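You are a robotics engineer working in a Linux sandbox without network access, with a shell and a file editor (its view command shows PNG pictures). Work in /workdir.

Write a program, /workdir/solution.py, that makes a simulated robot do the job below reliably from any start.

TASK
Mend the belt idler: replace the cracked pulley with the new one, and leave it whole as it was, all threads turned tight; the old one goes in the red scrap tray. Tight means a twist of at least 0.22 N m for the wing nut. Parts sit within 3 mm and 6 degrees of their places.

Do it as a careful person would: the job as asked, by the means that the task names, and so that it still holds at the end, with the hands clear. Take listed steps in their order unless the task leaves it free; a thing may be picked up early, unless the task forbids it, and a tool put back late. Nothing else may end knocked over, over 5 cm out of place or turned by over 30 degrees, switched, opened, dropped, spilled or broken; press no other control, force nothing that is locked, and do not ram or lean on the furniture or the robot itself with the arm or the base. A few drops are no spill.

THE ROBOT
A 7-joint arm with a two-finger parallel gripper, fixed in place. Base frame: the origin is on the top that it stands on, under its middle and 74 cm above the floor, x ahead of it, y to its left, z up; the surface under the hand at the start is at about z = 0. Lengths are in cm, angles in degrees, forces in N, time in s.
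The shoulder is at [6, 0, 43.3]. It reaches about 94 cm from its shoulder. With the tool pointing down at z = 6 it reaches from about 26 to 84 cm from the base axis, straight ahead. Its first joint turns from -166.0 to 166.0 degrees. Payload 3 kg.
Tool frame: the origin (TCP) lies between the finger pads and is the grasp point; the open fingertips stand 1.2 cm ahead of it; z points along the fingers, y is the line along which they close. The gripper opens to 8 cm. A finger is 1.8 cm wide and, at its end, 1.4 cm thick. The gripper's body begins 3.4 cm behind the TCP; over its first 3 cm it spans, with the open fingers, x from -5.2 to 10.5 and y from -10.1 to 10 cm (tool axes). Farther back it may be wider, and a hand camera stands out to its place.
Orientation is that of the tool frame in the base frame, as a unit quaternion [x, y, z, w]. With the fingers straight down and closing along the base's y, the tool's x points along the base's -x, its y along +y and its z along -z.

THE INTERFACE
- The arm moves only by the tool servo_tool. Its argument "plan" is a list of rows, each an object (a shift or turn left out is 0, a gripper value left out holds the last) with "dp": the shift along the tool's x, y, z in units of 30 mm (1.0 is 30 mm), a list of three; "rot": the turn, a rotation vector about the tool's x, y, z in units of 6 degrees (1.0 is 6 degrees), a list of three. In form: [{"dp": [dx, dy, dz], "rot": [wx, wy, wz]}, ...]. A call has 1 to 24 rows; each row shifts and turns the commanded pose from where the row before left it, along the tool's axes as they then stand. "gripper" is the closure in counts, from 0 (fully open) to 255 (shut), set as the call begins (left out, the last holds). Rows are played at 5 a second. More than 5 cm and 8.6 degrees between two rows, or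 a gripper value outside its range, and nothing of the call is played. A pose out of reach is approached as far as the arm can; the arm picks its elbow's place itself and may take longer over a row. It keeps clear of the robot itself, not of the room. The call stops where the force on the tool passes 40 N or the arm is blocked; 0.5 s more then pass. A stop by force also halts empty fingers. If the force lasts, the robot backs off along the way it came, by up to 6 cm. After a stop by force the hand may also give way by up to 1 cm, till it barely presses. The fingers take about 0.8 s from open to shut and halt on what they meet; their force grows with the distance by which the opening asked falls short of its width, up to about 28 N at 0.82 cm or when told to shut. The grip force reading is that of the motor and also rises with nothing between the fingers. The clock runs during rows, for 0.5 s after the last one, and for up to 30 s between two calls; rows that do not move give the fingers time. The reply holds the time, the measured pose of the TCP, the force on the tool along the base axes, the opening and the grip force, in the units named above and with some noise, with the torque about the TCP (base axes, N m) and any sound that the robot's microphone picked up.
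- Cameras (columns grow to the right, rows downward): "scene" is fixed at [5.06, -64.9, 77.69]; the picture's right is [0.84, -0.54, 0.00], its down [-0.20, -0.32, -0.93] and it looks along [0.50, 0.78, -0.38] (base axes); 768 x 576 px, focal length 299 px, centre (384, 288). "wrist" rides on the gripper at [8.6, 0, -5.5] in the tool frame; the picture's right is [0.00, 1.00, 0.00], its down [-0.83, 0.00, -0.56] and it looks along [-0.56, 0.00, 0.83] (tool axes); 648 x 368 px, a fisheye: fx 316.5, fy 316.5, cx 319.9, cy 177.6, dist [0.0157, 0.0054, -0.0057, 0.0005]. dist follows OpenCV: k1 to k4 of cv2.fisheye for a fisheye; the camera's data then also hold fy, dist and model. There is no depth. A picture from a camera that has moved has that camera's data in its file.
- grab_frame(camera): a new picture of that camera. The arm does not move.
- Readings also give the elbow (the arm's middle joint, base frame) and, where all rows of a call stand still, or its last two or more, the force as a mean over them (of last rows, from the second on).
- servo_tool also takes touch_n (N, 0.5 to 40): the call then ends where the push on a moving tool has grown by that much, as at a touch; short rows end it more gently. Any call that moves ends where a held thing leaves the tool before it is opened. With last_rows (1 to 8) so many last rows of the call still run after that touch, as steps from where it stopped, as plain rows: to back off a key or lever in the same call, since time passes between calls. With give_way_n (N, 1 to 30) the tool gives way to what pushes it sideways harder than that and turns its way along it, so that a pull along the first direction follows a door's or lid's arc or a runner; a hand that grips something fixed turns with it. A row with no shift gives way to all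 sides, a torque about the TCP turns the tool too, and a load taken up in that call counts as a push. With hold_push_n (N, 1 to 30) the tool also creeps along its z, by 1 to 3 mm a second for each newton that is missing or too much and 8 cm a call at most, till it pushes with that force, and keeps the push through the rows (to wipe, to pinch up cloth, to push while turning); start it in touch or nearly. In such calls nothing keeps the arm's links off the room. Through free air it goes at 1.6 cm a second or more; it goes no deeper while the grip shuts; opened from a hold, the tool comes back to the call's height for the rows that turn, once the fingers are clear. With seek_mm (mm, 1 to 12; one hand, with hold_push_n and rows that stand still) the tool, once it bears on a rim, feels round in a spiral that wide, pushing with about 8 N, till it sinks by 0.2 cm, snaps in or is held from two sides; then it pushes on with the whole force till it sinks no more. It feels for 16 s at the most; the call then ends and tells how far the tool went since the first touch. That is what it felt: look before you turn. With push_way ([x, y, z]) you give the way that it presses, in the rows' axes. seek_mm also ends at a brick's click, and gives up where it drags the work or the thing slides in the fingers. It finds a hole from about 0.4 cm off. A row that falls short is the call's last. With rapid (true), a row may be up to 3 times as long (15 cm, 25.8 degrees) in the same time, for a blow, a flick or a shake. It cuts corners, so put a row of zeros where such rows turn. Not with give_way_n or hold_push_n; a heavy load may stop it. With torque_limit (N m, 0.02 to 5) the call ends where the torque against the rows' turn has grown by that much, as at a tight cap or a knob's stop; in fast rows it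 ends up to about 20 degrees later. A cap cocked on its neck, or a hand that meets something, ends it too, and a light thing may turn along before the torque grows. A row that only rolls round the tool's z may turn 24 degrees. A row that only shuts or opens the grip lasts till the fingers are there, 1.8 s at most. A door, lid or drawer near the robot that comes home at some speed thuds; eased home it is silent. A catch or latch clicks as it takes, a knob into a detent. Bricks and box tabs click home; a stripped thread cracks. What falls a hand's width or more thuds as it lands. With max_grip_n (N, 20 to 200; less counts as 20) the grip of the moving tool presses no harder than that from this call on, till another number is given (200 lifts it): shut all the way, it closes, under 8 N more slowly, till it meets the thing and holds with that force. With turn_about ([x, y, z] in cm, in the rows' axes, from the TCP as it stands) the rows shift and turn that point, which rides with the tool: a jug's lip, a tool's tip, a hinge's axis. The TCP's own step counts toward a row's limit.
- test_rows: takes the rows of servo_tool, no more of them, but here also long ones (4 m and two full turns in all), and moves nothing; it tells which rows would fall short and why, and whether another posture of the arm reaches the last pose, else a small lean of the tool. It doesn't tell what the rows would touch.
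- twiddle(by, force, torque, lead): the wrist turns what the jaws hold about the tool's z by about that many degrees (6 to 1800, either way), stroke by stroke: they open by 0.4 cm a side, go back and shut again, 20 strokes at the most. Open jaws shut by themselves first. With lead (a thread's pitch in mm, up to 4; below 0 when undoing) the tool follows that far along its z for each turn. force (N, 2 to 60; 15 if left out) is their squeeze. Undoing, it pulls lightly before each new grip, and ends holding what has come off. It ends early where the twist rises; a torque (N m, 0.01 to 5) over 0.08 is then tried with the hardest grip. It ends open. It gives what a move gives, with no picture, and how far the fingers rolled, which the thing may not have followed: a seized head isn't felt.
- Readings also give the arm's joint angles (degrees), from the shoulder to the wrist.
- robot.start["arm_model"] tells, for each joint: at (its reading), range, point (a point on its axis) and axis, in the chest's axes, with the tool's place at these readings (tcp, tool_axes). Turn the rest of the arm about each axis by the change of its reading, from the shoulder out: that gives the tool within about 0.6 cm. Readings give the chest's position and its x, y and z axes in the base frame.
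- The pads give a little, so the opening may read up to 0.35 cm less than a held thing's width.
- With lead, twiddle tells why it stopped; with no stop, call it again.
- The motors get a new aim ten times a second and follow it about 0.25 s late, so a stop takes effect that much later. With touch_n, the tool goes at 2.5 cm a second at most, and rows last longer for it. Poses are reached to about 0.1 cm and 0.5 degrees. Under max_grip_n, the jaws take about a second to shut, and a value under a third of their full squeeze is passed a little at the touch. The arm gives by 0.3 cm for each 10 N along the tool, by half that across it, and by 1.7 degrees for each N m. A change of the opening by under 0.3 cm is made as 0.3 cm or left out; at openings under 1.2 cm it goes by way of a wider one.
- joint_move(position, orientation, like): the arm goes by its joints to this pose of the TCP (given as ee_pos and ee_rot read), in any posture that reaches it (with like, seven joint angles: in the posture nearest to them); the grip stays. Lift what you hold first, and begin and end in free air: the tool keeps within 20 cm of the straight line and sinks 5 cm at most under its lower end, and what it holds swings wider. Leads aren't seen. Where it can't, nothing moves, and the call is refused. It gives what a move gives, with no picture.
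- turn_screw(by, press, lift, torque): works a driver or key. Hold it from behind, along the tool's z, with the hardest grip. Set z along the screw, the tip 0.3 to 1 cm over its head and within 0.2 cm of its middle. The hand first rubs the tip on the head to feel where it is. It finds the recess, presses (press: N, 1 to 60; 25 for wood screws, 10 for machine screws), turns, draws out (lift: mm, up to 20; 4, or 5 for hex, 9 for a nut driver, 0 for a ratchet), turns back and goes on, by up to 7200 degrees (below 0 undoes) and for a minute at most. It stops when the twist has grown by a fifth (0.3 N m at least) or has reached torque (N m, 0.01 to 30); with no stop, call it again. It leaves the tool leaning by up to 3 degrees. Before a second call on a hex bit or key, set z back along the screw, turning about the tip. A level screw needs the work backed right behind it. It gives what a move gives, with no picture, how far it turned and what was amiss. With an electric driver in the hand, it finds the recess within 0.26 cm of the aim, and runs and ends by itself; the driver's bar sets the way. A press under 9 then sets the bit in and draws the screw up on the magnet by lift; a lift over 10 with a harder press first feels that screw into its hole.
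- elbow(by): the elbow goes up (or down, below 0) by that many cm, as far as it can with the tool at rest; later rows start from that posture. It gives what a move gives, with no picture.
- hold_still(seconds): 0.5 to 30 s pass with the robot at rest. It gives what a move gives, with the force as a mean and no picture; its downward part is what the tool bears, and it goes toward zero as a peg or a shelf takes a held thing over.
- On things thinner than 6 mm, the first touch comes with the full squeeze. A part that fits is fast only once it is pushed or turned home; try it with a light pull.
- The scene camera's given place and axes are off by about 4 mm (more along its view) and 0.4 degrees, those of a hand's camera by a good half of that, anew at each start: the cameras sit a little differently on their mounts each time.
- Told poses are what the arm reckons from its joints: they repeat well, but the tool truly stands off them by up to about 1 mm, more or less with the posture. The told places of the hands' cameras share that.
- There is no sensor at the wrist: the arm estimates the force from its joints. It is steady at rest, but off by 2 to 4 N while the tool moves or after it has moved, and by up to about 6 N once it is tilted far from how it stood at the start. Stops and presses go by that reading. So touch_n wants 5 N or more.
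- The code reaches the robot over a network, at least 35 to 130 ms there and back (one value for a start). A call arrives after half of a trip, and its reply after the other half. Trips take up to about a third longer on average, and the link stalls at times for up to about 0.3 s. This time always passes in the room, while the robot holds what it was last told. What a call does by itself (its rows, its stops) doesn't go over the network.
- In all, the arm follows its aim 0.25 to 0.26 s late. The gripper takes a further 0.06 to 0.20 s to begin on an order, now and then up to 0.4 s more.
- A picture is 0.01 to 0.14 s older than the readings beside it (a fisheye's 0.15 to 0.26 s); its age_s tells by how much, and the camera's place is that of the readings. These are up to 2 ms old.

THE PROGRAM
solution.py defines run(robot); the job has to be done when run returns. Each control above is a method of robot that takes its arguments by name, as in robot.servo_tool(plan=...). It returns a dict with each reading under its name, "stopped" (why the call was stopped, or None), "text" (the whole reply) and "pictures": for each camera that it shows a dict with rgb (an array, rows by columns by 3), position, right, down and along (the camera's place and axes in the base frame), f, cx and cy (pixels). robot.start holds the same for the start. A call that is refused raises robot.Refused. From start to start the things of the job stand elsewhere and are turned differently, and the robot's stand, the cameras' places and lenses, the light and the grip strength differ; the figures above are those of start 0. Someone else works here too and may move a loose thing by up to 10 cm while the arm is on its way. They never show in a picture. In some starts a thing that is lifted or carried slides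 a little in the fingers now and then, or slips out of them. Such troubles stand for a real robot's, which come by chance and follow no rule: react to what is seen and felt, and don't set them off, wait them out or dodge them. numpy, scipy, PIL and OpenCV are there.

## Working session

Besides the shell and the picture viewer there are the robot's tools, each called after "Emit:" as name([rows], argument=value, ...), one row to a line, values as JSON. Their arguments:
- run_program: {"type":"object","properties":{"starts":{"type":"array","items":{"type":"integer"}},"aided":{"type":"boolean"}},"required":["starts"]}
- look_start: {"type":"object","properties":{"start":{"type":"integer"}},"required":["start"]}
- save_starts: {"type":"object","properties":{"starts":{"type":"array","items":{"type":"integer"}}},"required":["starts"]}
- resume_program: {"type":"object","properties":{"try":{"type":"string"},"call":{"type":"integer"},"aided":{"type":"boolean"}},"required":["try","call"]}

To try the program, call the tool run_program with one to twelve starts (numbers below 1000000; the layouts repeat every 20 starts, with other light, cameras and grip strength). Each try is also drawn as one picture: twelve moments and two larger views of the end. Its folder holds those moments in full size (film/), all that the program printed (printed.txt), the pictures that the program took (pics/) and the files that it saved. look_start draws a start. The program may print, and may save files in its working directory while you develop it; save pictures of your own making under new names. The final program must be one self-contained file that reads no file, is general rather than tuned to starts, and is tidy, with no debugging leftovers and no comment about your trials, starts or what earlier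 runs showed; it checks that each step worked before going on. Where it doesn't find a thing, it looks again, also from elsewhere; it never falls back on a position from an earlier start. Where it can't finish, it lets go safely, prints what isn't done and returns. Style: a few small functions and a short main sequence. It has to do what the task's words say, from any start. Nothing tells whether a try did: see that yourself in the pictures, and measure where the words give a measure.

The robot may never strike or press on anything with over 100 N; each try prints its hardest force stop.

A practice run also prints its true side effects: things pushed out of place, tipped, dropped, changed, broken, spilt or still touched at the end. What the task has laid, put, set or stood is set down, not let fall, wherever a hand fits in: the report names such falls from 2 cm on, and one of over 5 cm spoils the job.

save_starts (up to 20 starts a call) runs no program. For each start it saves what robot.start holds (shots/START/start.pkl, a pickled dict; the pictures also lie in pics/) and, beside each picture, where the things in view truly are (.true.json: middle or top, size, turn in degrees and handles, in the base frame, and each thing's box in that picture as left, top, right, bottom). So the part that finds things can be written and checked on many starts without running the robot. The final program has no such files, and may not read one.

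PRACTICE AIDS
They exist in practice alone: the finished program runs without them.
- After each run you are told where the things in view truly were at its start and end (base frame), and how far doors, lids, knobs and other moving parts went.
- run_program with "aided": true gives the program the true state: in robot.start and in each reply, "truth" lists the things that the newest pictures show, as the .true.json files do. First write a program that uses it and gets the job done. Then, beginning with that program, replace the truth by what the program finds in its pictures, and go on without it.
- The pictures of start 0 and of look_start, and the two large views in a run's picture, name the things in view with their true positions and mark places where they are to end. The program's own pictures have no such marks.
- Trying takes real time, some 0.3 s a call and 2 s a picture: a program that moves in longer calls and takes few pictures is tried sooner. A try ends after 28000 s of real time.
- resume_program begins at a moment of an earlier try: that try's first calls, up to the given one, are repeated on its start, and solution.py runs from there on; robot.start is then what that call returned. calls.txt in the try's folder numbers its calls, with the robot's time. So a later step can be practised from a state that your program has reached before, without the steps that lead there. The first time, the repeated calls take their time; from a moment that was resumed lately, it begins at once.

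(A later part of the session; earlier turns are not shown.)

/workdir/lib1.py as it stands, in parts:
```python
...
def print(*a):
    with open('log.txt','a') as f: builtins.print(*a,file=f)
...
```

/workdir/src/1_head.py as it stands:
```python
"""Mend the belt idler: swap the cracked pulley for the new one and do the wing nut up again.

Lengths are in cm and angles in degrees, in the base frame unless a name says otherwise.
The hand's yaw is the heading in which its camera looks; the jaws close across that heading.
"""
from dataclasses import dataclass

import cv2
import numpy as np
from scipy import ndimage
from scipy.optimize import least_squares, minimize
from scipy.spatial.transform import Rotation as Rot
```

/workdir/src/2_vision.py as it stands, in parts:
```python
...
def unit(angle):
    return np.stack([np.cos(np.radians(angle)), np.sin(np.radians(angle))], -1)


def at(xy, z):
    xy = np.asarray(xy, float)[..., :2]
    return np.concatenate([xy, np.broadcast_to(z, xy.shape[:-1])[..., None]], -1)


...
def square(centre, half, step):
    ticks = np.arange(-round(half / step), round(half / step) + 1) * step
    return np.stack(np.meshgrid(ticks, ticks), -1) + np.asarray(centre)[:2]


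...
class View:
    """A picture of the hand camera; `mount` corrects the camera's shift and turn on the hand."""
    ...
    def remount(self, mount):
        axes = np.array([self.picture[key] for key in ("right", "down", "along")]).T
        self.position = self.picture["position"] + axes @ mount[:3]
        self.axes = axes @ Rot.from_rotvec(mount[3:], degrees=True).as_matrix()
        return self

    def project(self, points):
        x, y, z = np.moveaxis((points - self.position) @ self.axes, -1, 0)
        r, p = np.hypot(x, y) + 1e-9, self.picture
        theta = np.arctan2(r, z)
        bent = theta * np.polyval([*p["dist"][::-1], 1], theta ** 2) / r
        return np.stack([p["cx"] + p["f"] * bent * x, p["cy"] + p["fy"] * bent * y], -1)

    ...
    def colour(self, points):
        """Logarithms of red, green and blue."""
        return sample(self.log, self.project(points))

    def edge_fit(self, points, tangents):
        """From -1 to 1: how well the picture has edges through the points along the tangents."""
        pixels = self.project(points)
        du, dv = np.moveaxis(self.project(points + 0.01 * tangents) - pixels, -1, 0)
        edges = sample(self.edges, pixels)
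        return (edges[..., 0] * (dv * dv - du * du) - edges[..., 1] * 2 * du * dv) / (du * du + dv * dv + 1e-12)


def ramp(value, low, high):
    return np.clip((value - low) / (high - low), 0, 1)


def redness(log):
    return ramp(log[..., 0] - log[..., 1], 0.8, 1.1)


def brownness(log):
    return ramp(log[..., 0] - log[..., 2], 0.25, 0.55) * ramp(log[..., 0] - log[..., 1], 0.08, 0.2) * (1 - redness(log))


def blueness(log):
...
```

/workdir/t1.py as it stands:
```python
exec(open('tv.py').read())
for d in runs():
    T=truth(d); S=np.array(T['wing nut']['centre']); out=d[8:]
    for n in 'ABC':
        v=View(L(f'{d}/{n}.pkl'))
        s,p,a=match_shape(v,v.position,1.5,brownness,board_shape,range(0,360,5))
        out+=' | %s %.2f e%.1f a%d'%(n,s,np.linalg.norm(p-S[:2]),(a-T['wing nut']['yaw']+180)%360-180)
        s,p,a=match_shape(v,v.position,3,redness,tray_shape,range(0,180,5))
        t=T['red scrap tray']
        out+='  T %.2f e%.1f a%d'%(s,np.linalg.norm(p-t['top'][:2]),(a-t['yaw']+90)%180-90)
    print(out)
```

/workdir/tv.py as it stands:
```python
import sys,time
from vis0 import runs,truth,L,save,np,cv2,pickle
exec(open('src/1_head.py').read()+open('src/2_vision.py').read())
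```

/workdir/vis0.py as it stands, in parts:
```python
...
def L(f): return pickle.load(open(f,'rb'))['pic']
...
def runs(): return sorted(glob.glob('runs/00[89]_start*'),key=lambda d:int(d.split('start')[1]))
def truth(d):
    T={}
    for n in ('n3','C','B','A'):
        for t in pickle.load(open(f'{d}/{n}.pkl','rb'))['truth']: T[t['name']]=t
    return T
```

View /workdir/pics/a.png

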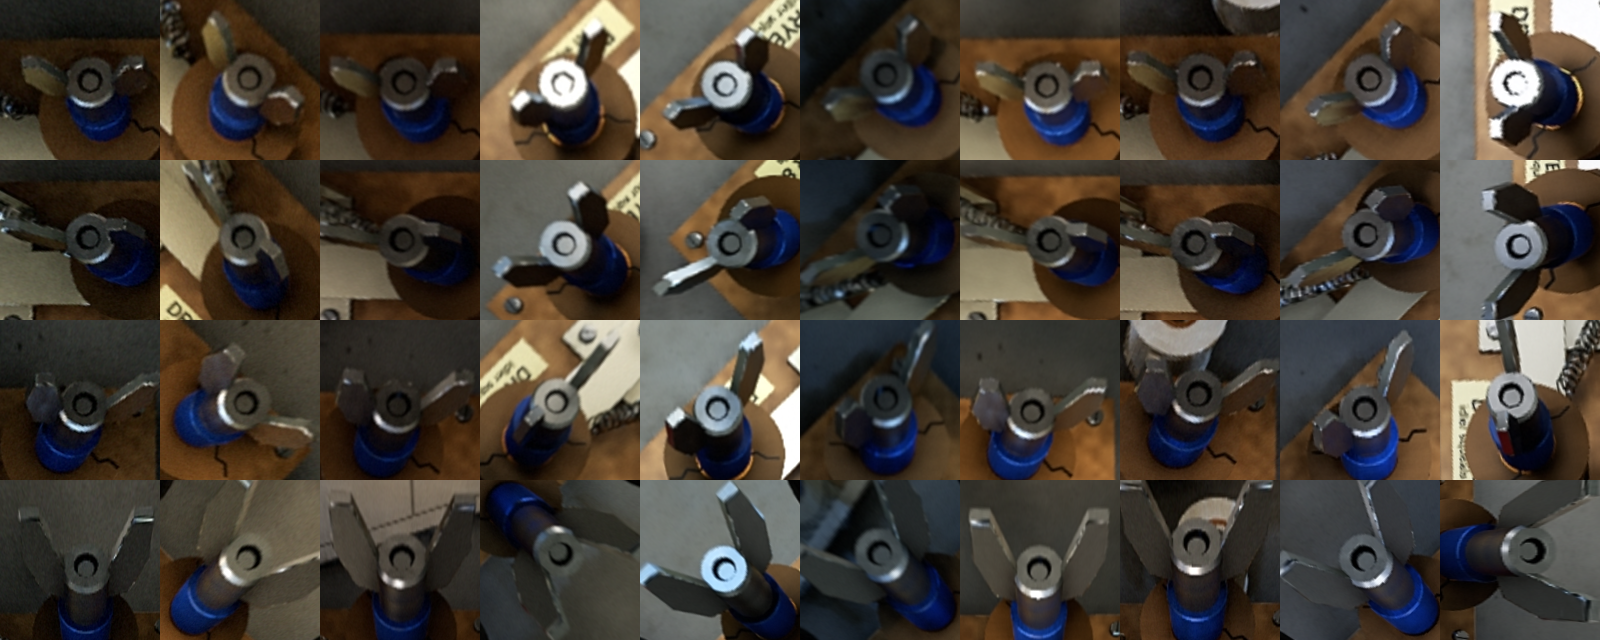

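```bash
cd /workdir; python3 - <<'E'
s=open('src/2_vision.py').read()
s=s.replace('''def brownness(log):
    return ramp(log[..., 0] - log[..., 2], 0.25, 0.55) * ramp(log[..., 0] - log[..., 1], 0.08, 0.2) * (1 - redness(log))
''','''def brownness(log):
    warmth = log[..., 0] - log[..., 2]
    return ramp(warmth, 0.25, 0.55) * ramp(log[..., 0] - log[..., 1] - 0.2 * warmth, 0, 0.07) * (1 - redness(log))
''')
s+='''

def ring(radius, count=24):
    return at(radius * unit(np.arange(count) * 360 / count), 0)


def bore_contrast(view, centres, radius, count=24):
    """From -1 to 1: how well the picture has a dark level disc at each of the centres."""
    centres = np.asarray(centres)[..., None, :]
    reach = np.linalg.norm(centres - view.position, axis=-1, keepdims=True)
    pixel = 1.2 * reach / view.picture["f"] * ring(1, count)
    inside, outside = (view.colour(centres + ring(radius, count) + side * pixel)[..., 2] for side in (-1, 1))
    return np.tanh((outside - inside) / 0.4).mean(-1)


def climb(score, start, step):
    """The nearest maximum of a score."""
    simplex = np.vstack([start, start + np.diag(np.broadcast_to(step, len(start)))])
    return minimize(lambda x: -score(x), start, method="Nelder-Mead",
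                    options=dict(initial_simplex=simplex, xatol=0.002, fatol=1e-4)).x
'''
open('src/2_vision.py','w').write(s)
E
python3 t1.py | sed 's/  T [^|]*//g' | awk '{print $1,$4,$5,$8,$12}' | tr '\n' ';'
cat > t2.py <<'E'
exec(open('tv.py').read())
cal={}
for HUB,rad in ((8.4,.42),):
  for d in runs():
    T=truth(d); S=np.array(T['wing nut']['centre']); V=[];P=[];sc=[]
    for n in ('n0','n1','n2','n3','n4'):
        v=View(L(f'{d}/{n}.pkl')); g=at(square(S,1.2,.06),HUB); s=bore_contrast(v,g,rad); c=g[np.unravel_index(s.argmax(),s.shape)]
        x=climb(lambda x:bore_contrast(v,at(x[:2],HUB),x[2],48),np.array([*c[:2],rad]),.03); sc.append((round(float(s.max()),2),round(x[2],2)))
        c=climb(lambda x:bore_contrast(v,at(x,HUB),rad,48),c[:2],.03)
        V.append(v);P.append(v.project(at(c,HUB)))
    def res(x,idx):
        return np.concatenate([(V[i].remount(x[2:]).project(at(x[:2],HUB))-P[i])/.5 for i in idx]+[x[2:5]/.25,x[5:]/.25])
    f=least_squares(res,np.r_[S[:2],np.zeros(6)],args=(range(5),)); g=least_squares(res,np.r_[S[:2],np.zeros(6)],args=([1,2,3],))
    print(d[8:],np.round(f.x[:2]-S[:2],2),np.round(g.x[:2]-S[:2],2),np.round(f.x[2:],2),'rms %.2f'%(np.std(f.fun[:10])*.5),'n4',np.round(res(g.x,[4])[:2]*.5,1),[float(a) for a,b in sc],np.mean([b for a,b in sc]).round(2))
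    cal[d]=f.x
pickle.dump(cal,open('cal.pkl','wb'))
E
python3 t2.py
```

```text
_start0 0.68 e0.6 0.71 0.68;_start1 0.76 e0.4 0.75 0.73;_start2 0.66 e0.7 0.66 0.61;_start3 0.63 e0.9 0.77 0.75;_start4 0.60 e0.6 0.65 0.65;_start5 0.58 e0.3 0.66 0.66;_start7 0.77 e0.1 0.74 0.77;_start8 0.67 e0.3 0.66 0.66;_start9 0.71 e0.1 0.70 0.69;_start10 0.61 e0.6 0.69 0.67;_start11 0.69 e0.5 0.72 0.71;_start12 0.68 e0.4 0.65 0.67;_start13 0.64 e0.8 0.68 0.69;_start14 0.75 e0.2 0.76 0.75;_start15 0.49 e1.5 0.64 0.65;_start16 0.52 e0.4 0.74 0.75;_start17 0.66 e0.3 0.72 0.77;_start18 0.66 e0.7 0.68 0.67;_start19 0.60 e0.2 0.64 0.64;_start22 0.55 e0.2 0.70 0.68;_start0 [0.09 0.02] [0.09 0.02] [ 0.09  0.11 -0.07 -0.07  0.32  0.21] rms 0.32 n4 [-0.8  0.5] [0.93, 0.92, 0.93, 0.91, 0.76] 0.43
_start1 [-0.03 -0.06] [-0.03 -0.06] [-0.26  0.09  0.04 -0.06  0.04  0.08] rms 0.29 n4 [ 0.2 -0.4] [0.76, 0.8, 0.74, 0.76, 0.7] 0.43
_start2 [ 0.06 -0.03] [ 0.05 -0.04] [ 0.05 -0.04  0.11  0.14  0.4   0.26] rms 0.63 n4 [-0.8 -2. ] [0.81, 0.88, 0.9, 0.85, 0.76] 0.44
_start3 [-0.   -0.06] [ 0.01 -0.07] [ 0.32  0.12  0.2   0.13 -0.16 -0.13] rms 0.73 n4 [ 1.7 -2.9] [0.95, 0.88, 0.94, 0.95, 0.78] 0.44
_start4 [-0.02  0.02] [-0.04  0.01] [ 0.06  0.15  0.4  -0.03 -0.07 -0.06] rms 0.69 n4 [ 2.3 -4. ] [0.78, 0.85, 0.83, 0.86, 0.71] 0.44
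_start5 [-0.    0.02] [0.01 0.03] [-0.18 -0.08 -0.18  0.01  0.41  0.32] rms 0.55 n4 [-3.2  2. ] [0.82, 0.88, 0.86, 0.9, 0.75] 0.43
_start7 [-0.01 -0.07] [0.03 0.  ] [ 0.22 -0.01  0.56 -1.33 -2.47 -1.36] rms 6.71 n4 [-2.6 -1.1] [0.79, 0.82, 0.83, 0.82, 0.74] 0.42
_start8 [-0.01  0.06] [-0.    0.05] [ 0.04  0.15  0.27  0.04 -0.08 -0.08] rms 0.38 n4 [ 0.2 -3. ] [0.75, 0.82, 0.85, 0.89, 0.74] 0.45
_start9 [0.02 0.04] [0.02 0.02] [-0.19  0.27  0.06  0.04  0.18  0.19] rms 0.60 n4 [ 0.4 -1.4] [0.83, 0.89, 0.85, 0.81, 0.73] 0.43
_start10 [ 0.02 -0.03] [ 0.02 -0.04] [ 0.    0.04  0.52 -0.17  0.13  0.09] rms 0.54 n4 [-0.  -4.6] [0.72, 0.81, 0.8, 0.76, 0.66] 0.45
_start11 [ 0.34 -0.3 ] [ 0.32 -0.55] [-0.02 -0.04  0.51  0.3  -0.63 -0.59] rms 7.24 n4 [ 20.5 -12. ] [0.79, 0.7, 0.61, 0.71, 0.7] 0.43
_start12 [-0.04 -0.09] [-0.05 -0.1 ] [-0.03 -0.2   0.39 -0.01 -0.05 -0.02] rms 0.58 n4 [ 1.1 -3.9] [0.9, 0.83, 0.87, 0.89, 0.69] 0.45
_start13 [-0.07  0.06] [-0.08  0.04] [-0.    0.33  0.21 -0.06  0.32  0.27] rms 1.05 n4 [ 0.2 -3.1] [0.87, 0.87, 0.89, 0.9, 0.77] 0.43
_start14 [-0.03  0.04] [-0.02  0.05] [-0.18  0.11  0.2  -0.04  0.13  0.13] rms 0.47 n4 [-2.1 -2. ] [0.85, 0.88, 0.88, 0.9, 0.72] 0.43
_start15 [ 0.05 -0.02] [ 0.03 -0.04] [-0.21 -0.03  0.66  0.06  0.4   0.3 ] rms 0.94 n4 [ 0.6 -6.6] [0.87, 0.89, 0.9, 0.87, 0.68] 0.45
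_start16 [0.01 0.  ] [ 0.03 -0.03] [-0.15  0.11  0.55  0.09  0.2   0.17] rms 0.80 n4 [-3.2 -5.9] [0.75, 0.73, 0.82, 0.74, 0.71] 0.44
_start17 [-0.   -0.03] [ 0.01 -0.04] [ 0.12  0.23  0.43 -0.02  0.25  0.16] rms 0.73 n4 [-0.4 -3.7] [0.93, 0.91, 0.94, 0.86, 0.75] 0.44
_start18 [-0.03  0.03] [-0.01  0.04] [ 0.06  0.03 -0.6   0.04  0.48  0.31] rms 0.53 n4 [-3.2  4.7] [0.75, 0.81, 0.83, 0.83, 0.71] 0.42
_start19 [-0.    0.15] [0.01 0.08] [-0.51 -0.02  0.22  0.4   2.14  1.46] rms 5.54 n4 [ 1.6 -3.8] [0.61, 0.89, 0.91, 0.88, 0.76] 0.46
_start22 [0.   0.01] [-0.02  0.01] [ 0.05  0.21  0.48 -0.09  0.11  0.06] rms 0.71 n4 [ 1.6 -4.8] [0.81, 0.7, 0.82, 0.75, 0.72] 0.44
```

```bash
cd /workdir; cat > t2.py <<'E'
exec(open('tv.py').read())
D=[]
def ringfit(v,c,r):
    c=np.asarray(c)[...,None,:]; R=ring(r); return v.edge_fit(c+R,np.cross([0,0,1],ring(1))).mean(-1)
for d in runs():
    T=truth(d); S=np.array(T['wing nut']['centre']); V=[];P=[];sc=[]
    for n in ('n0','n1','n2','n3','n4'):
        v=View(L(f'{d}/{n}.pkl')); g=at(square(S,1.2,.06),8.4); s=bore_contrast(v,g,.43)+ringfit(v,g,.78); c=g[np.unravel_index(s.argmax(),s.shape)]
        c=climb(lambda x:bore_contrast(v,at(x,8.4),.43,48),c[:2],.03)
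        rr=np.arange(.6,1,.02); sc.append([ringfit(v,at(c,8.4),r) for r in rr])
        V.append(v);P.append(v.project(at(c,8.4)))
    D.append((d,S,V,P,np.mean(sc,0)))
print(dict(zip(rr.round(2).tolist(),np.mean([x[4] for x in D],0).round(2).tolist())))
for HUB in (8.2,8.3,8.4,8.5,8.6):
  X=[];cal={}
  for d,S,V,P,_ in D:
    def res(x,idx):
        return np.concatenate([(V[i].remount(x[2:]).project(at(x[:2],HUB))-P[i])/.5 for i in idx]+[x[2:5]/.25,x[5:]/.25])
    f=least_squares(res,np.r_[S[:2],np.zeros(6)],args=(range(5),)); X.append(np.r_[f.x[:2]-S[:2],f.x[2:],np.std(f.fun[:10])*.5]);cal[d]=f.x
  X=np.array(X); print(HUB,np.median(X,0).round(2),X.std(0).round(2),X[:,-1].max().round(2))
  if HUB==8.4: pickle.dump(cal,open('cal.pkl','wb'))
E
python3 t2.py
```

```text
{0.6: 0.14, 0.62: 0.12, 0.64: 0.13, 0.66: 0.17, 0.68: 0.24, 0.7: 0.31, 0.72: 0.39, 0.74: 0.46, 0.76: 0.5, 0.78: 0.51, 0.8: 0.48, 0.82: 0.43, 0.84: 0.39, 0.86: 0.38, 0.88: 0.41, 0.9: 0.44, 0.92: 0.45, 0.94: 0.44, 0.96: 0.41, 0.98: 0.37}
8.2 [ 0.    0.01 -0.   -0.01  0.41 -0.    0.19  0.17  0.57] [0.04 0.04 0.15 0.12 0.29 0.07 0.2  0.14 0.2 ] 1.03
8.3 [ 0.    0.01  0.    0.05  0.33 -0.    0.19  0.17  0.57] [0.04 0.04 0.15 0.12 0.29 0.07 0.2  0.14 0.2 ] 1.03
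8.4 [-0.    0.01  0.    0.1   0.25 -0.    0.19  0.17  0.57] [0.04 0.04 0.15 0.12 0.29 0.07 0.2  0.14 0.2 ] 1.03
8.5 [-0.    0.01  0.    0.16  0.17 -0.01  0.19  0.17  0.57] [0.04 0.04 0.15 0.12 0.29 0.07 0.2  0.14 0.2 ] 1.03
8.6 [-0.    0.01  0.    0.22  0.1  -0.01  0.2   0.17  0.57] [0.04 0.04 0.15 0.12 0.28 0.07 0.2  0.14 0.2 ] 1.03
```

```bash
cd /workdir; cat >> t2.py <<'E'
import os
for HUB in (8.3,8.4,8.5,8.6):
  E=[];RR=[]
  for d,S,V,P,_ in D:
    if not os.path.exists(d+'/p0.pkl'): continue
    def res(x,idx):
        return np.concatenate([(V[i].remount(x[2:]).project(at(x[:2],HUB))-P[i])/.5 for i in idx]+[x[2:5]/.25,x[5:]/.25])
    f=least_squares(res,np.r_[S[:2],np.zeros(6)],args=(range(5),)); N=np.array(truth(d)['new pulley']['centre'][:2]); e=[];rr=[]
    for n in ('p0','p1','p2'):
        v=View(L(f'{d}/{n}.pkl'),f.x[2:]); x=climb(lambda x:-bore_contrast(v,at(x[:2],2.5),x[2],48),np.r_[N,2.7],.05)
        y=climb(lambda x:bore_contrast(v,at(x[:2],2.5),x[2],48),np.r_[N,1.2],.05)
        fw=v.axes[:2,2]/np.linalg.norm(v.axes[:2,2]); e.append([(y[:2]-N)@fw,(y[:2]-N)@[-fw[1],fw[0]]]); rr.append([x[2],y[2]])
    E.append(np.ravel(e));RR.append(np.ravel(rr))
  print(HUB,np.median(E,0).round(2),np.std(E,0).round(2),np.median(RR,0).round(3))
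E
python3 t2.py | tail -4
```

```text
8.3 [ 0.01  0.01  0.01 -0.04  0.    0.02] [0.06 0.07 0.07 0.08 0.06 0.07] [2.706 1.159 2.698 1.175 2.716 1.162]
8.4 [ 0.06  0.01  0.1  -0.04  0.05  0.02] [0.06 0.07 0.07 0.08 0.06 0.07] [2.721 1.166 2.725 1.187 2.731 1.168]
8.5 [ 0.11  0.01  0.16 -0.04  0.1   0.02] [0.05 0.07 0.11 0.08 0.06 0.07] [2.736 1.171 2.752 1.191 2.744 1.173]
8.6 [ 0.13  0.01  0.24 -0.04  0.15  0.02] [0.08 0.11 0.12 0.09 0.06 0.07] [2.751 1.177 2.779 1.195 2.761 1.18 ]
```

```bash
cd /workdir && ls && cat lib1.py && cat src/1_head.py src/2_vision.py
```

```text
cal.pkl
lib0.py
lib1.py
mont.py
mont2.py
pics
pr.sh
runs
sheet.py
shots
solution.py
src
start0
t1.py
t2.py
tv.py
vis0.py
import numpy as np, cv2, pickle
from scipy.spatial.transform import Rotation as Rot
import builtins
def print(*a):
    with open('log.txt','a') as f: builtins.print(*a,file=f)
def facing(yaw, tilt=0):
    return Rot.from_euler('ZY', [yaw, 180 + tilt], degrees=True)
class Arm:
    def __init__(s, robot, yaw=0):
        s.r=robot; s.last=robot.start; s.yaw=yaw; s.tilt=0
    @property
    def p(s): return np.array(s.last['ee_pos'],float)
    @property
    def R(s): return Rot.from_quat(s.last['ee_rot'])
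    @property
    def myaw(s):
        y=s.R.apply([0,1,0]); a=np.degrees(np.arctan2(-y[0],y[1])); return s.yaw+(a-s.yaw+180)%360-180
    def call(s,name,quiet=False,**k):
        s.last=getattr(s.r,name)(**k)
        kk={a:(b if a!='plan' else len(b)) for a,b in k.items()}
        if not quiet or s.last['stopped']:
            print('>>',name,kk)
            print('   '+' | '.join(l for l in s.last['text'].split('\n') if not l.startswith(('chest','elbow','joint','ee_rot'))), 'yaw %.1f'%s.myaw)
        return s.last
    def go(s,p=None,yaw=None,tilt=None,step=3.0,quiet=True,**k):
        p0,R0=s.p,s.R; y0=s.myaw
        p=p0 if p is None else np.array(p,float); yaw=s.yaw if yaw is None else yaw; tilt=s.tilt if tilt is None else tilt
        n=max(1,int(np.ceil(max(np.linalg.norm(p-p0)/step,np.hypot(yaw-y0,tilt-s.tilt)/7.5))))
        rows=[]
        for i in range(1,n+1):
            R1=facing(y0+(yaw-y0)*i/n,s.tilt+(tilt-s.tilt)*i/n)
            rows.append({'dp':(R0.inv().apply(p-p0)/n/3).tolist(),'rot':((R0.inv()*R1).as_rotvec(degrees=True)/6).tolist()}); R0=R1
        s.yaw,s.tilt=yaw,tilt
        for i in range(0,n,24):
            r=s.call('servo_tool',quiet,plan=rows[i:i+24],**k)
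            if r['stopped']: break
        return r
    def settle(s,p,yaw=None):
        s.go(p,yaw); E=[]
        for i in range(5):
            e=np.array(p)-s.p; E.append(np.round(e,2).tolist())
            if np.hypot(*e[:2])<0.03: break
            s.call('servo_tool',True,plan=[{'dp':(s.R.inv().apply(e)*.7/3).tolist()}])
        print('settle',E)
    def dz(s,d,step=.3,**k):
        n=int(np.ceil(abs(d)/step))
        return s.call('servo_tool',plan=[{'dp':(s.R.inv().apply([0,0,d])/n/3).tolist()}]*n,**k)
    def roll(s,deg,lead,n=None,**k):
        n=n or int(np.ceil(abs(deg)/20)); s.yaw-=deg
        r=s.call('servo_tool',plan=[{'dp':[0,0,lead*deg/360/n/3],'rot':[0,0,deg/n/6]}]*n,**k); s.yaw=s.myaw
        return r
    def grip(s,g,n=3,quiet=True,**k):
        return s.call('servo_tool',quiet,plan=[{'dp':[0,0,0]}]*n,gripper=g,**k)
    def snap(s,name,cam='wrist'):
        r=s.r.grab_frame(camera=cam)
        pic=r['pictures'][cam]
        cv2.imwrite(f'{name}.png',pic['rgb'][...,::-1])
        pickle.dump(dict(pic=pic,p=s.p,q=s.R.as_quat(),truth=r.get('truth')),open(f'{name}.pkl','wb'))
        s.T={t['name']:t for t in r.get('truth') or []}
        print('   truth',name,[(t['name'][:9],t.get('centre'),t.get('yaw'),t.get('tilt')) for t in s.T.values() if t['name'] in ('wing nut','spacer collar','new pulley')])
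        return pic
"""Mend the belt idler: swap the cracked pulley for the new one and do the wing nut up again.

Lengths are in cm and angles in degrees, in the base frame unless a name says otherwise.
The hand's yaw is the heading in which its camera looks; the jaws close across that heading.
"""
from dataclasses import dataclass

import cv2
import numpy as np
from scipy import ndimage
from scipy.optimize import least_squares, minimize
from scipy.spatial.transform import Rotation as Rot


# ---------------------------------------------------------------- pictures

def unit(angle):
    return np.stack([np.cos(np.radians(angle)), np.sin(np.radians(angle))], -1)


def at(xy, z):
    xy = np.asarray(xy, float)[..., :2]
    return np.concatenate([xy, np.broadcast_to(z, xy.shape[:-1])[..., None]], -1)


def local(xy, origin, angle):
    """The coordinates of points in a frame with this origin and heading."""
    d = np.asarray(xy)[..., :2] - origin[:2]
    return d @ unit(angle), d @ unit(angle + 90)


def square(centre, half, step):
    ticks = np.arange(-round(half / step), round(half / step) + 1) * step
    return np.stack(np.meshgrid(ticks, ticks), -1) + np.asarray(centre)[:2]


def sample(image, pixels):
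    flat = np.asarray(pixels).reshape(-1, 2).T[::-1]
    layers = [ndimage.map_coordinates(layer, flat, order=1, mode="nearest") for layer in np.moveaxis(image, -1, 0)]
    return np.stack(layers, -1).reshape(*pixels.shape[:-1], -1)


class View:
    """A picture of the hand camera; `mount` corrects the camera's shift and turn on the hand."""

    def __init__(self, picture, mount=np.zeros(6)):
        self.picture = picture
        self.remount(mount)
        self.log = np.log(cv2.GaussianBlur(picture["rgb"].astype(np.float32), (0, 0), 0.8) + 8)
        cast = (self.log - self.log[..., 1:2])[:240, 100:550].reshape(-1, 3)
        grey = cast[abs(cast).max(1) < 0.35]
        self.log -= np.median(grey, 0) if len(grey) > 0.2 * len(cast) else 0
        gx, gy = (cv2.Sobel(self.log, cv2.CV_32F, *order, scale=1 / 8) for order in ((1, 0), (0, 1)))
        xx, yy, xy = (gx * gx).mean(2), (gy * gy).mean(2), (gx * gy).mean(2)
        self.edges = np.dstack([xx - yy, 2 * xy]) / (xx + yy + 0.04 ** 2)[..., None]

    def remount(self, mount):
        axes = np.array([self.picture[key] for key in ("right", "down", "along")]).T
        self.position = self.picture["position"] + axes @ mount[:3]
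        self.axes = axes @ Rot.from_rotvec(mount[3:], degrees=True).as_matrix()
        return self

    def project(self, points):
        x, y, z = np.moveaxis((points - self.position) @ self.axes, -1, 0)
        r, p = np.hypot(x, y) + 1e-9, self.picture
        theta = np.arctan2(r, z)
        bent = theta * np.polyval([*p["dist"][::-1], 1], theta ** 2) / r
        return np.stack([p["cx"] + p["f"] * bent * x, p["cy"] + p["fy"] * bent * y], -1)

    def shows(self, points):
        """Whether points lie in the picture and clear of the open fingers."""
        u, v = np.moveaxis(self.project(points), -1, 0)
        return (abs(u - 324) < 290) & (v > 2) & ((v < 245) | (abs(u - 324) < 95) & (v < 365))

    def colour(self, points):
        """Logarithms of red, green and blue."""
        return sample(self.log, self.project(points))

    def edge_fit(self, points, tangents):
        """From -1 to 1: how well the picture has edges through the points along the tangents."""
        pixels = self.project(points)
        du, dv = np.moveaxis(self.project(points + 0.01 * tangents) - pixels, -1, 0)
        edges = sample(self.edges, pixels)
        return (edges[..., 0] * (dv * dv - du * du) - edges[..., 1] * 2 * du * dv) / (du * du + dv * dv + 1e-12)


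def ramp(value, low, high):
    return np.clip((value - low) / (high - low), 0, 1)


def redness(log):
    return ramp(log[..., 0] - log[..., 1], 0.8, 1.1)


def brownness(log):
    warmth = log[..., 0] - log[..., 2]
    return ramp(warmth, 0.25, 0.55) * ramp(log[..., 0] - log[..., 1] - 0.2 * warmth, 0, 0.07) * (1 - redness(log))


def blueness(log):
    return ramp(log[..., 2] - log[..., 1], 0.3, 0.6) * ramp(log[..., 1] - log[..., 0], -0.1, 0.1)


def match_shape(view, centre, height, tint, shape, turns):
    """Best place and heading of a flat shape, which tells where the tint is (1) and is not (-1)."""
    grid, patch = square(centre, 60, 0.4), square((0, 0), 20, 0.4)
    seen = view.shows(at(grid, height))
    image = ((2 * tint(view.colour(at(grid, height))) - 1) * seen).astype(np.float32)
    best = (-1, None, None)
    for angle in turns:
        kernel = shape(*local(patch, np.zeros(2), angle)).astype(np.float32)
        kernel /= 2 * np.where(kernel > 0, kernel[kernel > 0].sum(), -kernel[kernel < 0].sum())
        scores = cv2.filter2D(image, -1, kernel, borderType=cv2.BORDER_CONSTANT)
        peak = np.unravel_index(scores.argmax(), scores.shape)
        best = max(best, (scores[peak], grid[peak], angle), key=lambda found: found[0])
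    return best


def box(x, y, left, right, half_width):
    return (x > left) & (x < right) & (abs(y) < half_width)


def board_shape(x, y):
    """The wooden board with its steel arm and bracket; the stud is the origin."""
    steel = box(x, y, -14, -3, 1.5) | box(x, y - 0.5, -14, -8, 4)
    return 2 * (box(x, y, -16, 7, 6) & ~steel) - 1 * box(x, y, -17.5, 8.5, 7.5)


def tray_shape(x, y):
    return 2 * box(x, y, -8, 8, 6.5) - 1 * box(x, y, -9.5, 9.5, 8)


def ring(radius, count=24):
    return at(radius * unit(np.arange(count) * 360 / count), 0)


def bore_contrast(view, centres, radius, count=24):
    """From -1 to 1: how well the picture has a dark level disc at each of the centres."""
    centres = np.asarray(centres)[..., None, :]
    reach = np.linalg.norm(centres - view.position, axis=-1, keepdims=True)
    pixel = 1.2 * reach / view.picture["f"] * ring(1, count)
    inside, outside = (view.colour(centres + ring(radius, count) + side * pixel)[..., 2] for side in (-1, 1))
    return np.tanh((outside - inside) / 0.4).mean(-1)


def climb(score, start, step):
    """The nearest maximum of a score."""
    simplex = np.vstack([start, start + np.diag(np.broadcast_to(step, len(start)))])
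    return minimize(lambda x: -score(x), start, method="Nelder-Mead",
                    options=dict(initial_simplex=simplex, xatol=0.002, fatol=1e-4)).x
```

```bash
cd /workdir && cat vis0.py tv.py t1.py t2.py pr.sh sheet.py; cat solution.py; ls runs
```

```text
import numpy as np, cv2, pickle
def project(pic,P):
    P=np.asarray(P,float)-np.asarray(pic['position'])
    x,y,z=P@np.asarray(pic['right']),P@np.asarray(pic['down']),P@np.asarray(pic['along'])
    if pic.get('model')=='fisheye':
        r=np.hypot(x,y)+1e-12; t=np.arctan2(r,z); k=pic['dist']
        td=t*(1+k[0]*t**2+k[1]*t**4+k[2]*t**6+k[3]*t**8)
        return np.stack([pic['cx']+pic['f']*td*x/r,pic['cy']+pic['fy']*td*y/r],-1)
    return np.stack([pic['cx']+pic['f']*x/z,pic['cy']+pic['f']*y/z],-1)
def ortho(pic,c,z,half,res):
    n=int(round(2*half/res)); g=(np.arange(n)-(n-1)/2)*res
    X,Y=np.meshgrid(c[0]+g,c[1]-g)
    uv=project(pic,np.stack([X,Y,np.full_like(X,z)],-1)).astype(np.float32)
    return cv2.remap(pic['rgb'],uv[...,0],uv[...,1],cv2.INTER_CUBIC)
def vert(pic,c,ang,half,res):
    n=int(round(2*half/res)); g=(np.arange(n)-(n-1)/2)*res
    S,Z=np.meshgrid(g,c[2]-g); a=np.radians(ang)
    uv=project(pic,np.stack([c[0]+S*np.cos(a),c[1]+S*np.sin(a),Z],-1)).astype(np.float32)
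    return cv2.remap(pic['rgb'],uv[...,0],uv[...,1],cv2.INTER_CUBIC)
def grid(im,half,res,step=1):
    im=im.copy(); n=im.shape[0]
    for k in np.arange(-int(half/step),int(half/step)+1):
        u=int(round((n-1)/2+k*step/res))
        if 0<=u<n:
            im[::6,u]=(0,255,0) if k else (255,0,0); im[u,::6]=(0,255,0) if k else (255,0,0)
    return im
def L(f): return pickle.load(open(f,'rb'))['pic']
def save(f,rows): cv2.imwrite(f,np.vstack([np.hstack(r) for r in rows])[...,::-1])
import glob
def runs(): return sorted(glob.glob('runs/00[89]_start*'),key=lambda d:int(d.split('start')[1]))
def truth(d):
    T={}
    for n in ('n3','C','B','A'):
        for t in pickle.load(open(f'{d}/{n}.pkl','rb'))['truth']: T[t['name']]=t
    return T
import sys,time
from vis0 import runs,truth,L,save,np,cv2,pickle
exec(open('src/1_head.py').read()+open('src/2_vision.py').read())
exec(open('tv.py').read())
for d in runs():
    T=truth(d); S=np.array(T['wing nut']['centre']); out=d[8:]
    for n in 'ABC':
        v=View(L(f'{d}/{n}.pkl'))
        s,p,a=match_shape(v,v.position,1.5,brownness,board_shape,range(0,360,5))
        out+=' | %s %.2f e%.1f a%d'%(n,s,np.linalg.norm(p-S[:2]),(a-T['wing nut']['yaw']+180)%360-180)
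        s,p,a=match_shape(v,v.position,3,redness,tray_shape,range(0,180,5))
        t=T['red scrap tray']
        out+='  T %.2f e%.1f a%d'%(s,np.linalg.norm(p-t['top'][:2]),(a-t['yaw']+90)%180-90)
    print(out)
exec(open('tv.py').read())
D=[]
def ringfit(v,c,r):
    c=np.asarray(c)[...,None,:]; R=ring(r); return v.edge_fit(c+R,np.cross([0,0,1],ring(1))).mean(-1)
for d in runs():
    T=truth(d); S=np.array(T['wing nut']['centre']); V=[];P=[];sc=[]
    for n in ('n0','n1','n2','n3','n4'):
        v=View(L(f'{d}/{n}.pkl')); g=at(square(S,1.2,.06),8.4); s=bore_contrast(v,g,.43)+ringfit(v,g,.78); c=g[np.unravel_index(s.argmax(),s.shape)]
        c=climb(lambda x:bore_contrast(v,at(x,8.4),.43,48),c[:2],.03)
        rr=np.arange(.6,1,.02); sc.append([ringfit(v,at(c,8.4),r) for r in rr])
        V.append(v);P.append(v.project(at(c,8.4)))
    D.append((d,S,V,P,np.mean(sc,0)))
print(dict(zip(rr.round(2).tolist(),np.mean([x[4] for x in D],0).round(2).tolist())))
for HUB in (8.2,8.3,8.4,8.5,8.6):
  X=[];cal={}
  for d,S,V,P,_ in D:
    def res(x,idx):
        return np.concatenate([(V[i].remount(x[2:]).project(at(x[:2],HUB))-P[i])/.5 for i in idx]+[x[2:5]/.25,x[5:]/.25])
    f=least_squares(res,np.r_[S[:2],np.zeros(6)],args=(range(5),)); X.append(np.r_[f.x[:2]-S[:2],f.x[2:],np.std(f.fun[:10])*.5]);cal[d]=f.x
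  X=np.array(X); print(HUB,np.median(X,0).round(2),X.std(0).round(2),X[:,-1].max().round(2))
  if HUB==8.4: pickle.dump(cal,open('cal.pkl','wb'))
import os
for HUB in (8.3,8.4,8.5,8.6):
  E=[];RR=[]
  for d,S,V,P,_ in D:
    if not os.path.exists(d+'/p0.pkl'): continue
    def res(x,idx):
        return np.concatenate([(V[i].remount(x[2:]).project(at(x[:2],HUB))-P[i])/.5 for i in idx]+[x[2:5]/.25,x[5:]/.25])
    f=least_squares(res,np.r_[S[:2],np.zeros(6)],args=(range(5),)); N=np.array(truth(d)['new pulley']['centre'][:2]); e=[];rr=[]
    for n in ('p0','p1','p2'):
        v=View(L(f'{d}/{n}.pkl'),f.x[2:]); x=climb(lambda x:-bore_contrast(v,at(x[:2],2.5),x[2],48),np.r_[N,2.7],.05)
        y=climb(lambda x:bore_contrast(v,at(x[:2],2.5),x[2],48),np.r_[N,1.2],.05)
        fw=v.axes[:2,2]/np.linalg.norm(v.axes[:2,2]); e.append([(y[:2]-N)@fw,(y[:2]-N)@[-fw[1],fw[0]]]); rr.append([x[2],y[2]])
    E.append(np.ravel(e));RR.append(np.ravel(rr))
  print(HUB,np.median(E,0).round(2),np.std(E,0).round(2),np.median(RR,0).round(3))
#!/bin/bash
sed -e 's/contact_force: [^|]*| mean/mean/; s/time_s/t/; s/ee_pos/p/; s/contact_force/F/; s/grasp_force/gf/; s/opening/op/; s/servo_tool/st/; s/torque: \[[^]]*\] | //; s/the force on the tool changed.*tool got/TOUCH/; s/ \[\]$//' $1 | sed -e ':a;N;$!ba;s/\n   t:/ t:/g' | cut -c1-${2:-260}
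import cv2,numpy as np,sys
d=sys.argv[1]; names=sys.argv[2:]
ims=[]
for n in names:
    im=cv2.imread(f'{d}/{n}.png'); im=im[60:368,130:518].copy(); cv2.putText(im,n,(5,22),0,.7,(0,255,255),2); ims.append(im)
c=4 if len(ims)>6 or len(ims)==4 else 3
while len(ims)%c: ims.append(np.zeros_like(ims[0]))
cv2.imwrite('/workdir/pics/a.png',np.vstack([np.hstack(ims[i:i+c]) for i in range(0,len(ims),c)]))
import numpy as np, cv2, pickle
from scipy.spatial.transform import Rotation as Rot
import builtins
def print(*a):
    with open('log.txt','a') as f: builtins.print(*a,file=f)
def facing(yaw, tilt=0):
    return Rot.from_euler('ZY', [yaw, 180 + tilt], degrees=True)
class Arm:
    def __init__(s, robot, yaw=0):
        s.r=robot; s.last=robot.start; s.yaw=yaw; s.tilt=0
    @property
    def p(s): return np.array(s.last['ee_pos'],float)
    @property
    def R(s): return Rot.from_quat(s.last['ee_rot'])
    @property
    def myaw(s):
        y=s.R.apply([0,1,0]); a=np.degrees(np.arctan2(-y[0],y[1])); return s.yaw+(a-s.yaw+180)%360-180
    def call(s,name,quiet=False,**k):
        s.last=getattr(s.r,name)(**k)
        kk={a:(b if a!='plan' else len(b)) for a,b in k.items()}
        if not quiet or s.last['stopped']:
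            print('>>',name,kk)
            print('   '+' | '.join(l for l in s.last['text'].split('\n') if not l.startswith(('chest','elbow','joint','ee_rot'))), 'yaw %.1f'%s.myaw)
        return s.last
    def go(s,p=None,yaw=None,tilt=None,step=3.0,quiet=True,**k):
        p0,R0=s.p,s.R; y0=s.myaw
        p=p0 if p is None else np.array(p,float); yaw=s.yaw if yaw is None else yaw; tilt=s.tilt if tilt is None else tilt
        n=max(1,int(np.ceil(max(np.linalg.norm(p-p0)/step,np.hypot(yaw-y0,tilt-s.tilt)/7.5))))
        rows=[]
        for i in range(1,n+1):
            R1=facing(y0+(yaw-y0)*i/n,s.tilt+(tilt-s.tilt)*i/n)
            rows.append({'dp':(R0.inv().apply(p-p0)/n/3).tolist(),'rot':((R0.inv()*R1).as_rotvec(degrees=True)/6).tolist()}); R0=R1
        s.yaw,s.tilt=yaw,tilt
        for i in range(0,n,24):
            r=s.call('servo_tool',quiet,plan=rows[i:i+24],**k)
            if r['stopped']: break
        return r
    def settle(s,p,yaw=None):
        s.go(p,yaw); E=[]
        for i in range(5):
            e=np.array(p)-s.p; E.append(np.round(e,2).tolist())
            if np.hypot(*e[:2])<0.03: break
            s.call('servo_tool',True,plan=[{'dp':(s.R.inv().apply(e)*.7/3).tolist()}])
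        print('settle',E)
    def dz(s,d,step=.3,**k):
        n=int(np.ceil(abs(d)/step))
        return s.call('servo_tool',plan=[{'dp':(s.R.inv().apply([0,0,d])/n/3).tolist()}]*n,**k)
    def roll(s,deg,lead,n=None,**k):
        n=n or int(np.ceil(abs(deg)/20)); s.yaw-=deg
        r=s.call('servo_tool',plan=[{'dp':[0,0,lead*deg/360/n/3],'rot':[0,0,deg/n/6]}]*n,**k); s.yaw=s.myaw
        return r
    def grip(s,g,n=3,quiet=True,**k):
        return s.call('servo_tool',quiet,plan=[{'dp':[0,0,0]}]*n,gripper=g,**k)
    def snap(s,name,cam='wrist'):
        r=s.r.grab_frame(camera=cam)
        pic=r['pictures'][cam]
        cv2.imwrite(f'{name}.png',pic['rgb'][...,::-1])
        pickle.dump(dict(pic=pic,p=s.p,q=s.R.as_quat(),truth=r.get('truth')),open(f'{name}.pkl','wb'))
        s.T={t['name']:t for t in r.get('truth') or []}
        print('   truth',name,[(t['name'][:9],t.get('centre'),t.get('yaw'),t.get('tilt')) for t in s.T.values() if t['name'] in ('wing nut','spacer collar','new pulley')])
        return pic
def az(p): return np.degrees(np.arctan2(p[1],p[0]-6))
def over(a,xy,h,yaw,tilt=24):
    p=np.array([xy[0],xy[1],h])-facing(yaw,tilt).apply([8.6,0,-5.5])
    r=a.go(p,yaw,tilt,step=4)
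    if np.linalg.norm(a.p-p)>.5: print('SHORT',p,a.p,r['text'].split('\n')[-1])
def run(robot):
    a=Arm(robot); T={t['name']:t for t in robot.start['truth']}
    S=np.array(T['wing nut']['centre'][:2]+[0]); N=np.array(T['new pulley']['centre'][:2]+[0])
    a.go([*a.p[:2],42]); A=az(a.p)
    over(a,[6+47*np.cos(np.radians(A)),47*np.sin(np.radians(A))],55,A); a.snap('A')
    A=az(S)
    over(a,S,52,A); a.snap('B')
    over(a,S,52,A+90); a.snap('C')
    a.go(S+[0,0,17],A+90,0); a.snap('n0')
    y=T['wing nut']['yaw']+90
    y=A-70+(y-A+70)%180
    a.go(S+[0,0,13],A+130); a.snap('n1')
    a.go(S+[0,0,13],A+40); a.snap('n2')
    a.go(S+[0,0,13],A-50); a.snap('n3')
    a.go(S+[0,0,13],y); a.go(S+[0,0,8.9],y); a.snap('n4')
    a.go(S+[0,0,15],y)
    if np.linalg.norm(N-S)>12 and np.linalg.norm(N-S-[10.1,13.7,0])>1:
        a.go(N+[0,0,15],az(N)+90,quiet=False); print(a.last['joint angles'],a.last['elbow']); a.snap('p0')
        a.go(N+[0,0,7],az(N)+90,quiet=False); print(a.last['joint angles'],a.last['elbow']); a.snap('p1')
        a.go(N+[0,0,15],az(N),quiet=False); print(a.last['joint angles'],a.last['elbow']); a.snap('p2')
        a.go(N+[0,0,2],quiet=False); print(a.last['joint angles'],a.last['elbow']); a.go(N+[0,0,12],quiet=False); print(a.last['joint angles'])
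        a.go(S+[0,0,15],A,quiet=False); print(a.last['joint angles'],a.last['elbow'])
002_start0
003_start0
004_start0
005_start0
006_start0
007_start0
008_start0
008_start1
008_start10
008_start2
008_start3
008_start4
008_start5
008_start7
008_start8
008_start9
009_start11
009_start12
009_start13
009_start14
009_start15
009_start16
009_start17
009_start18
009_start19
009_start22
```

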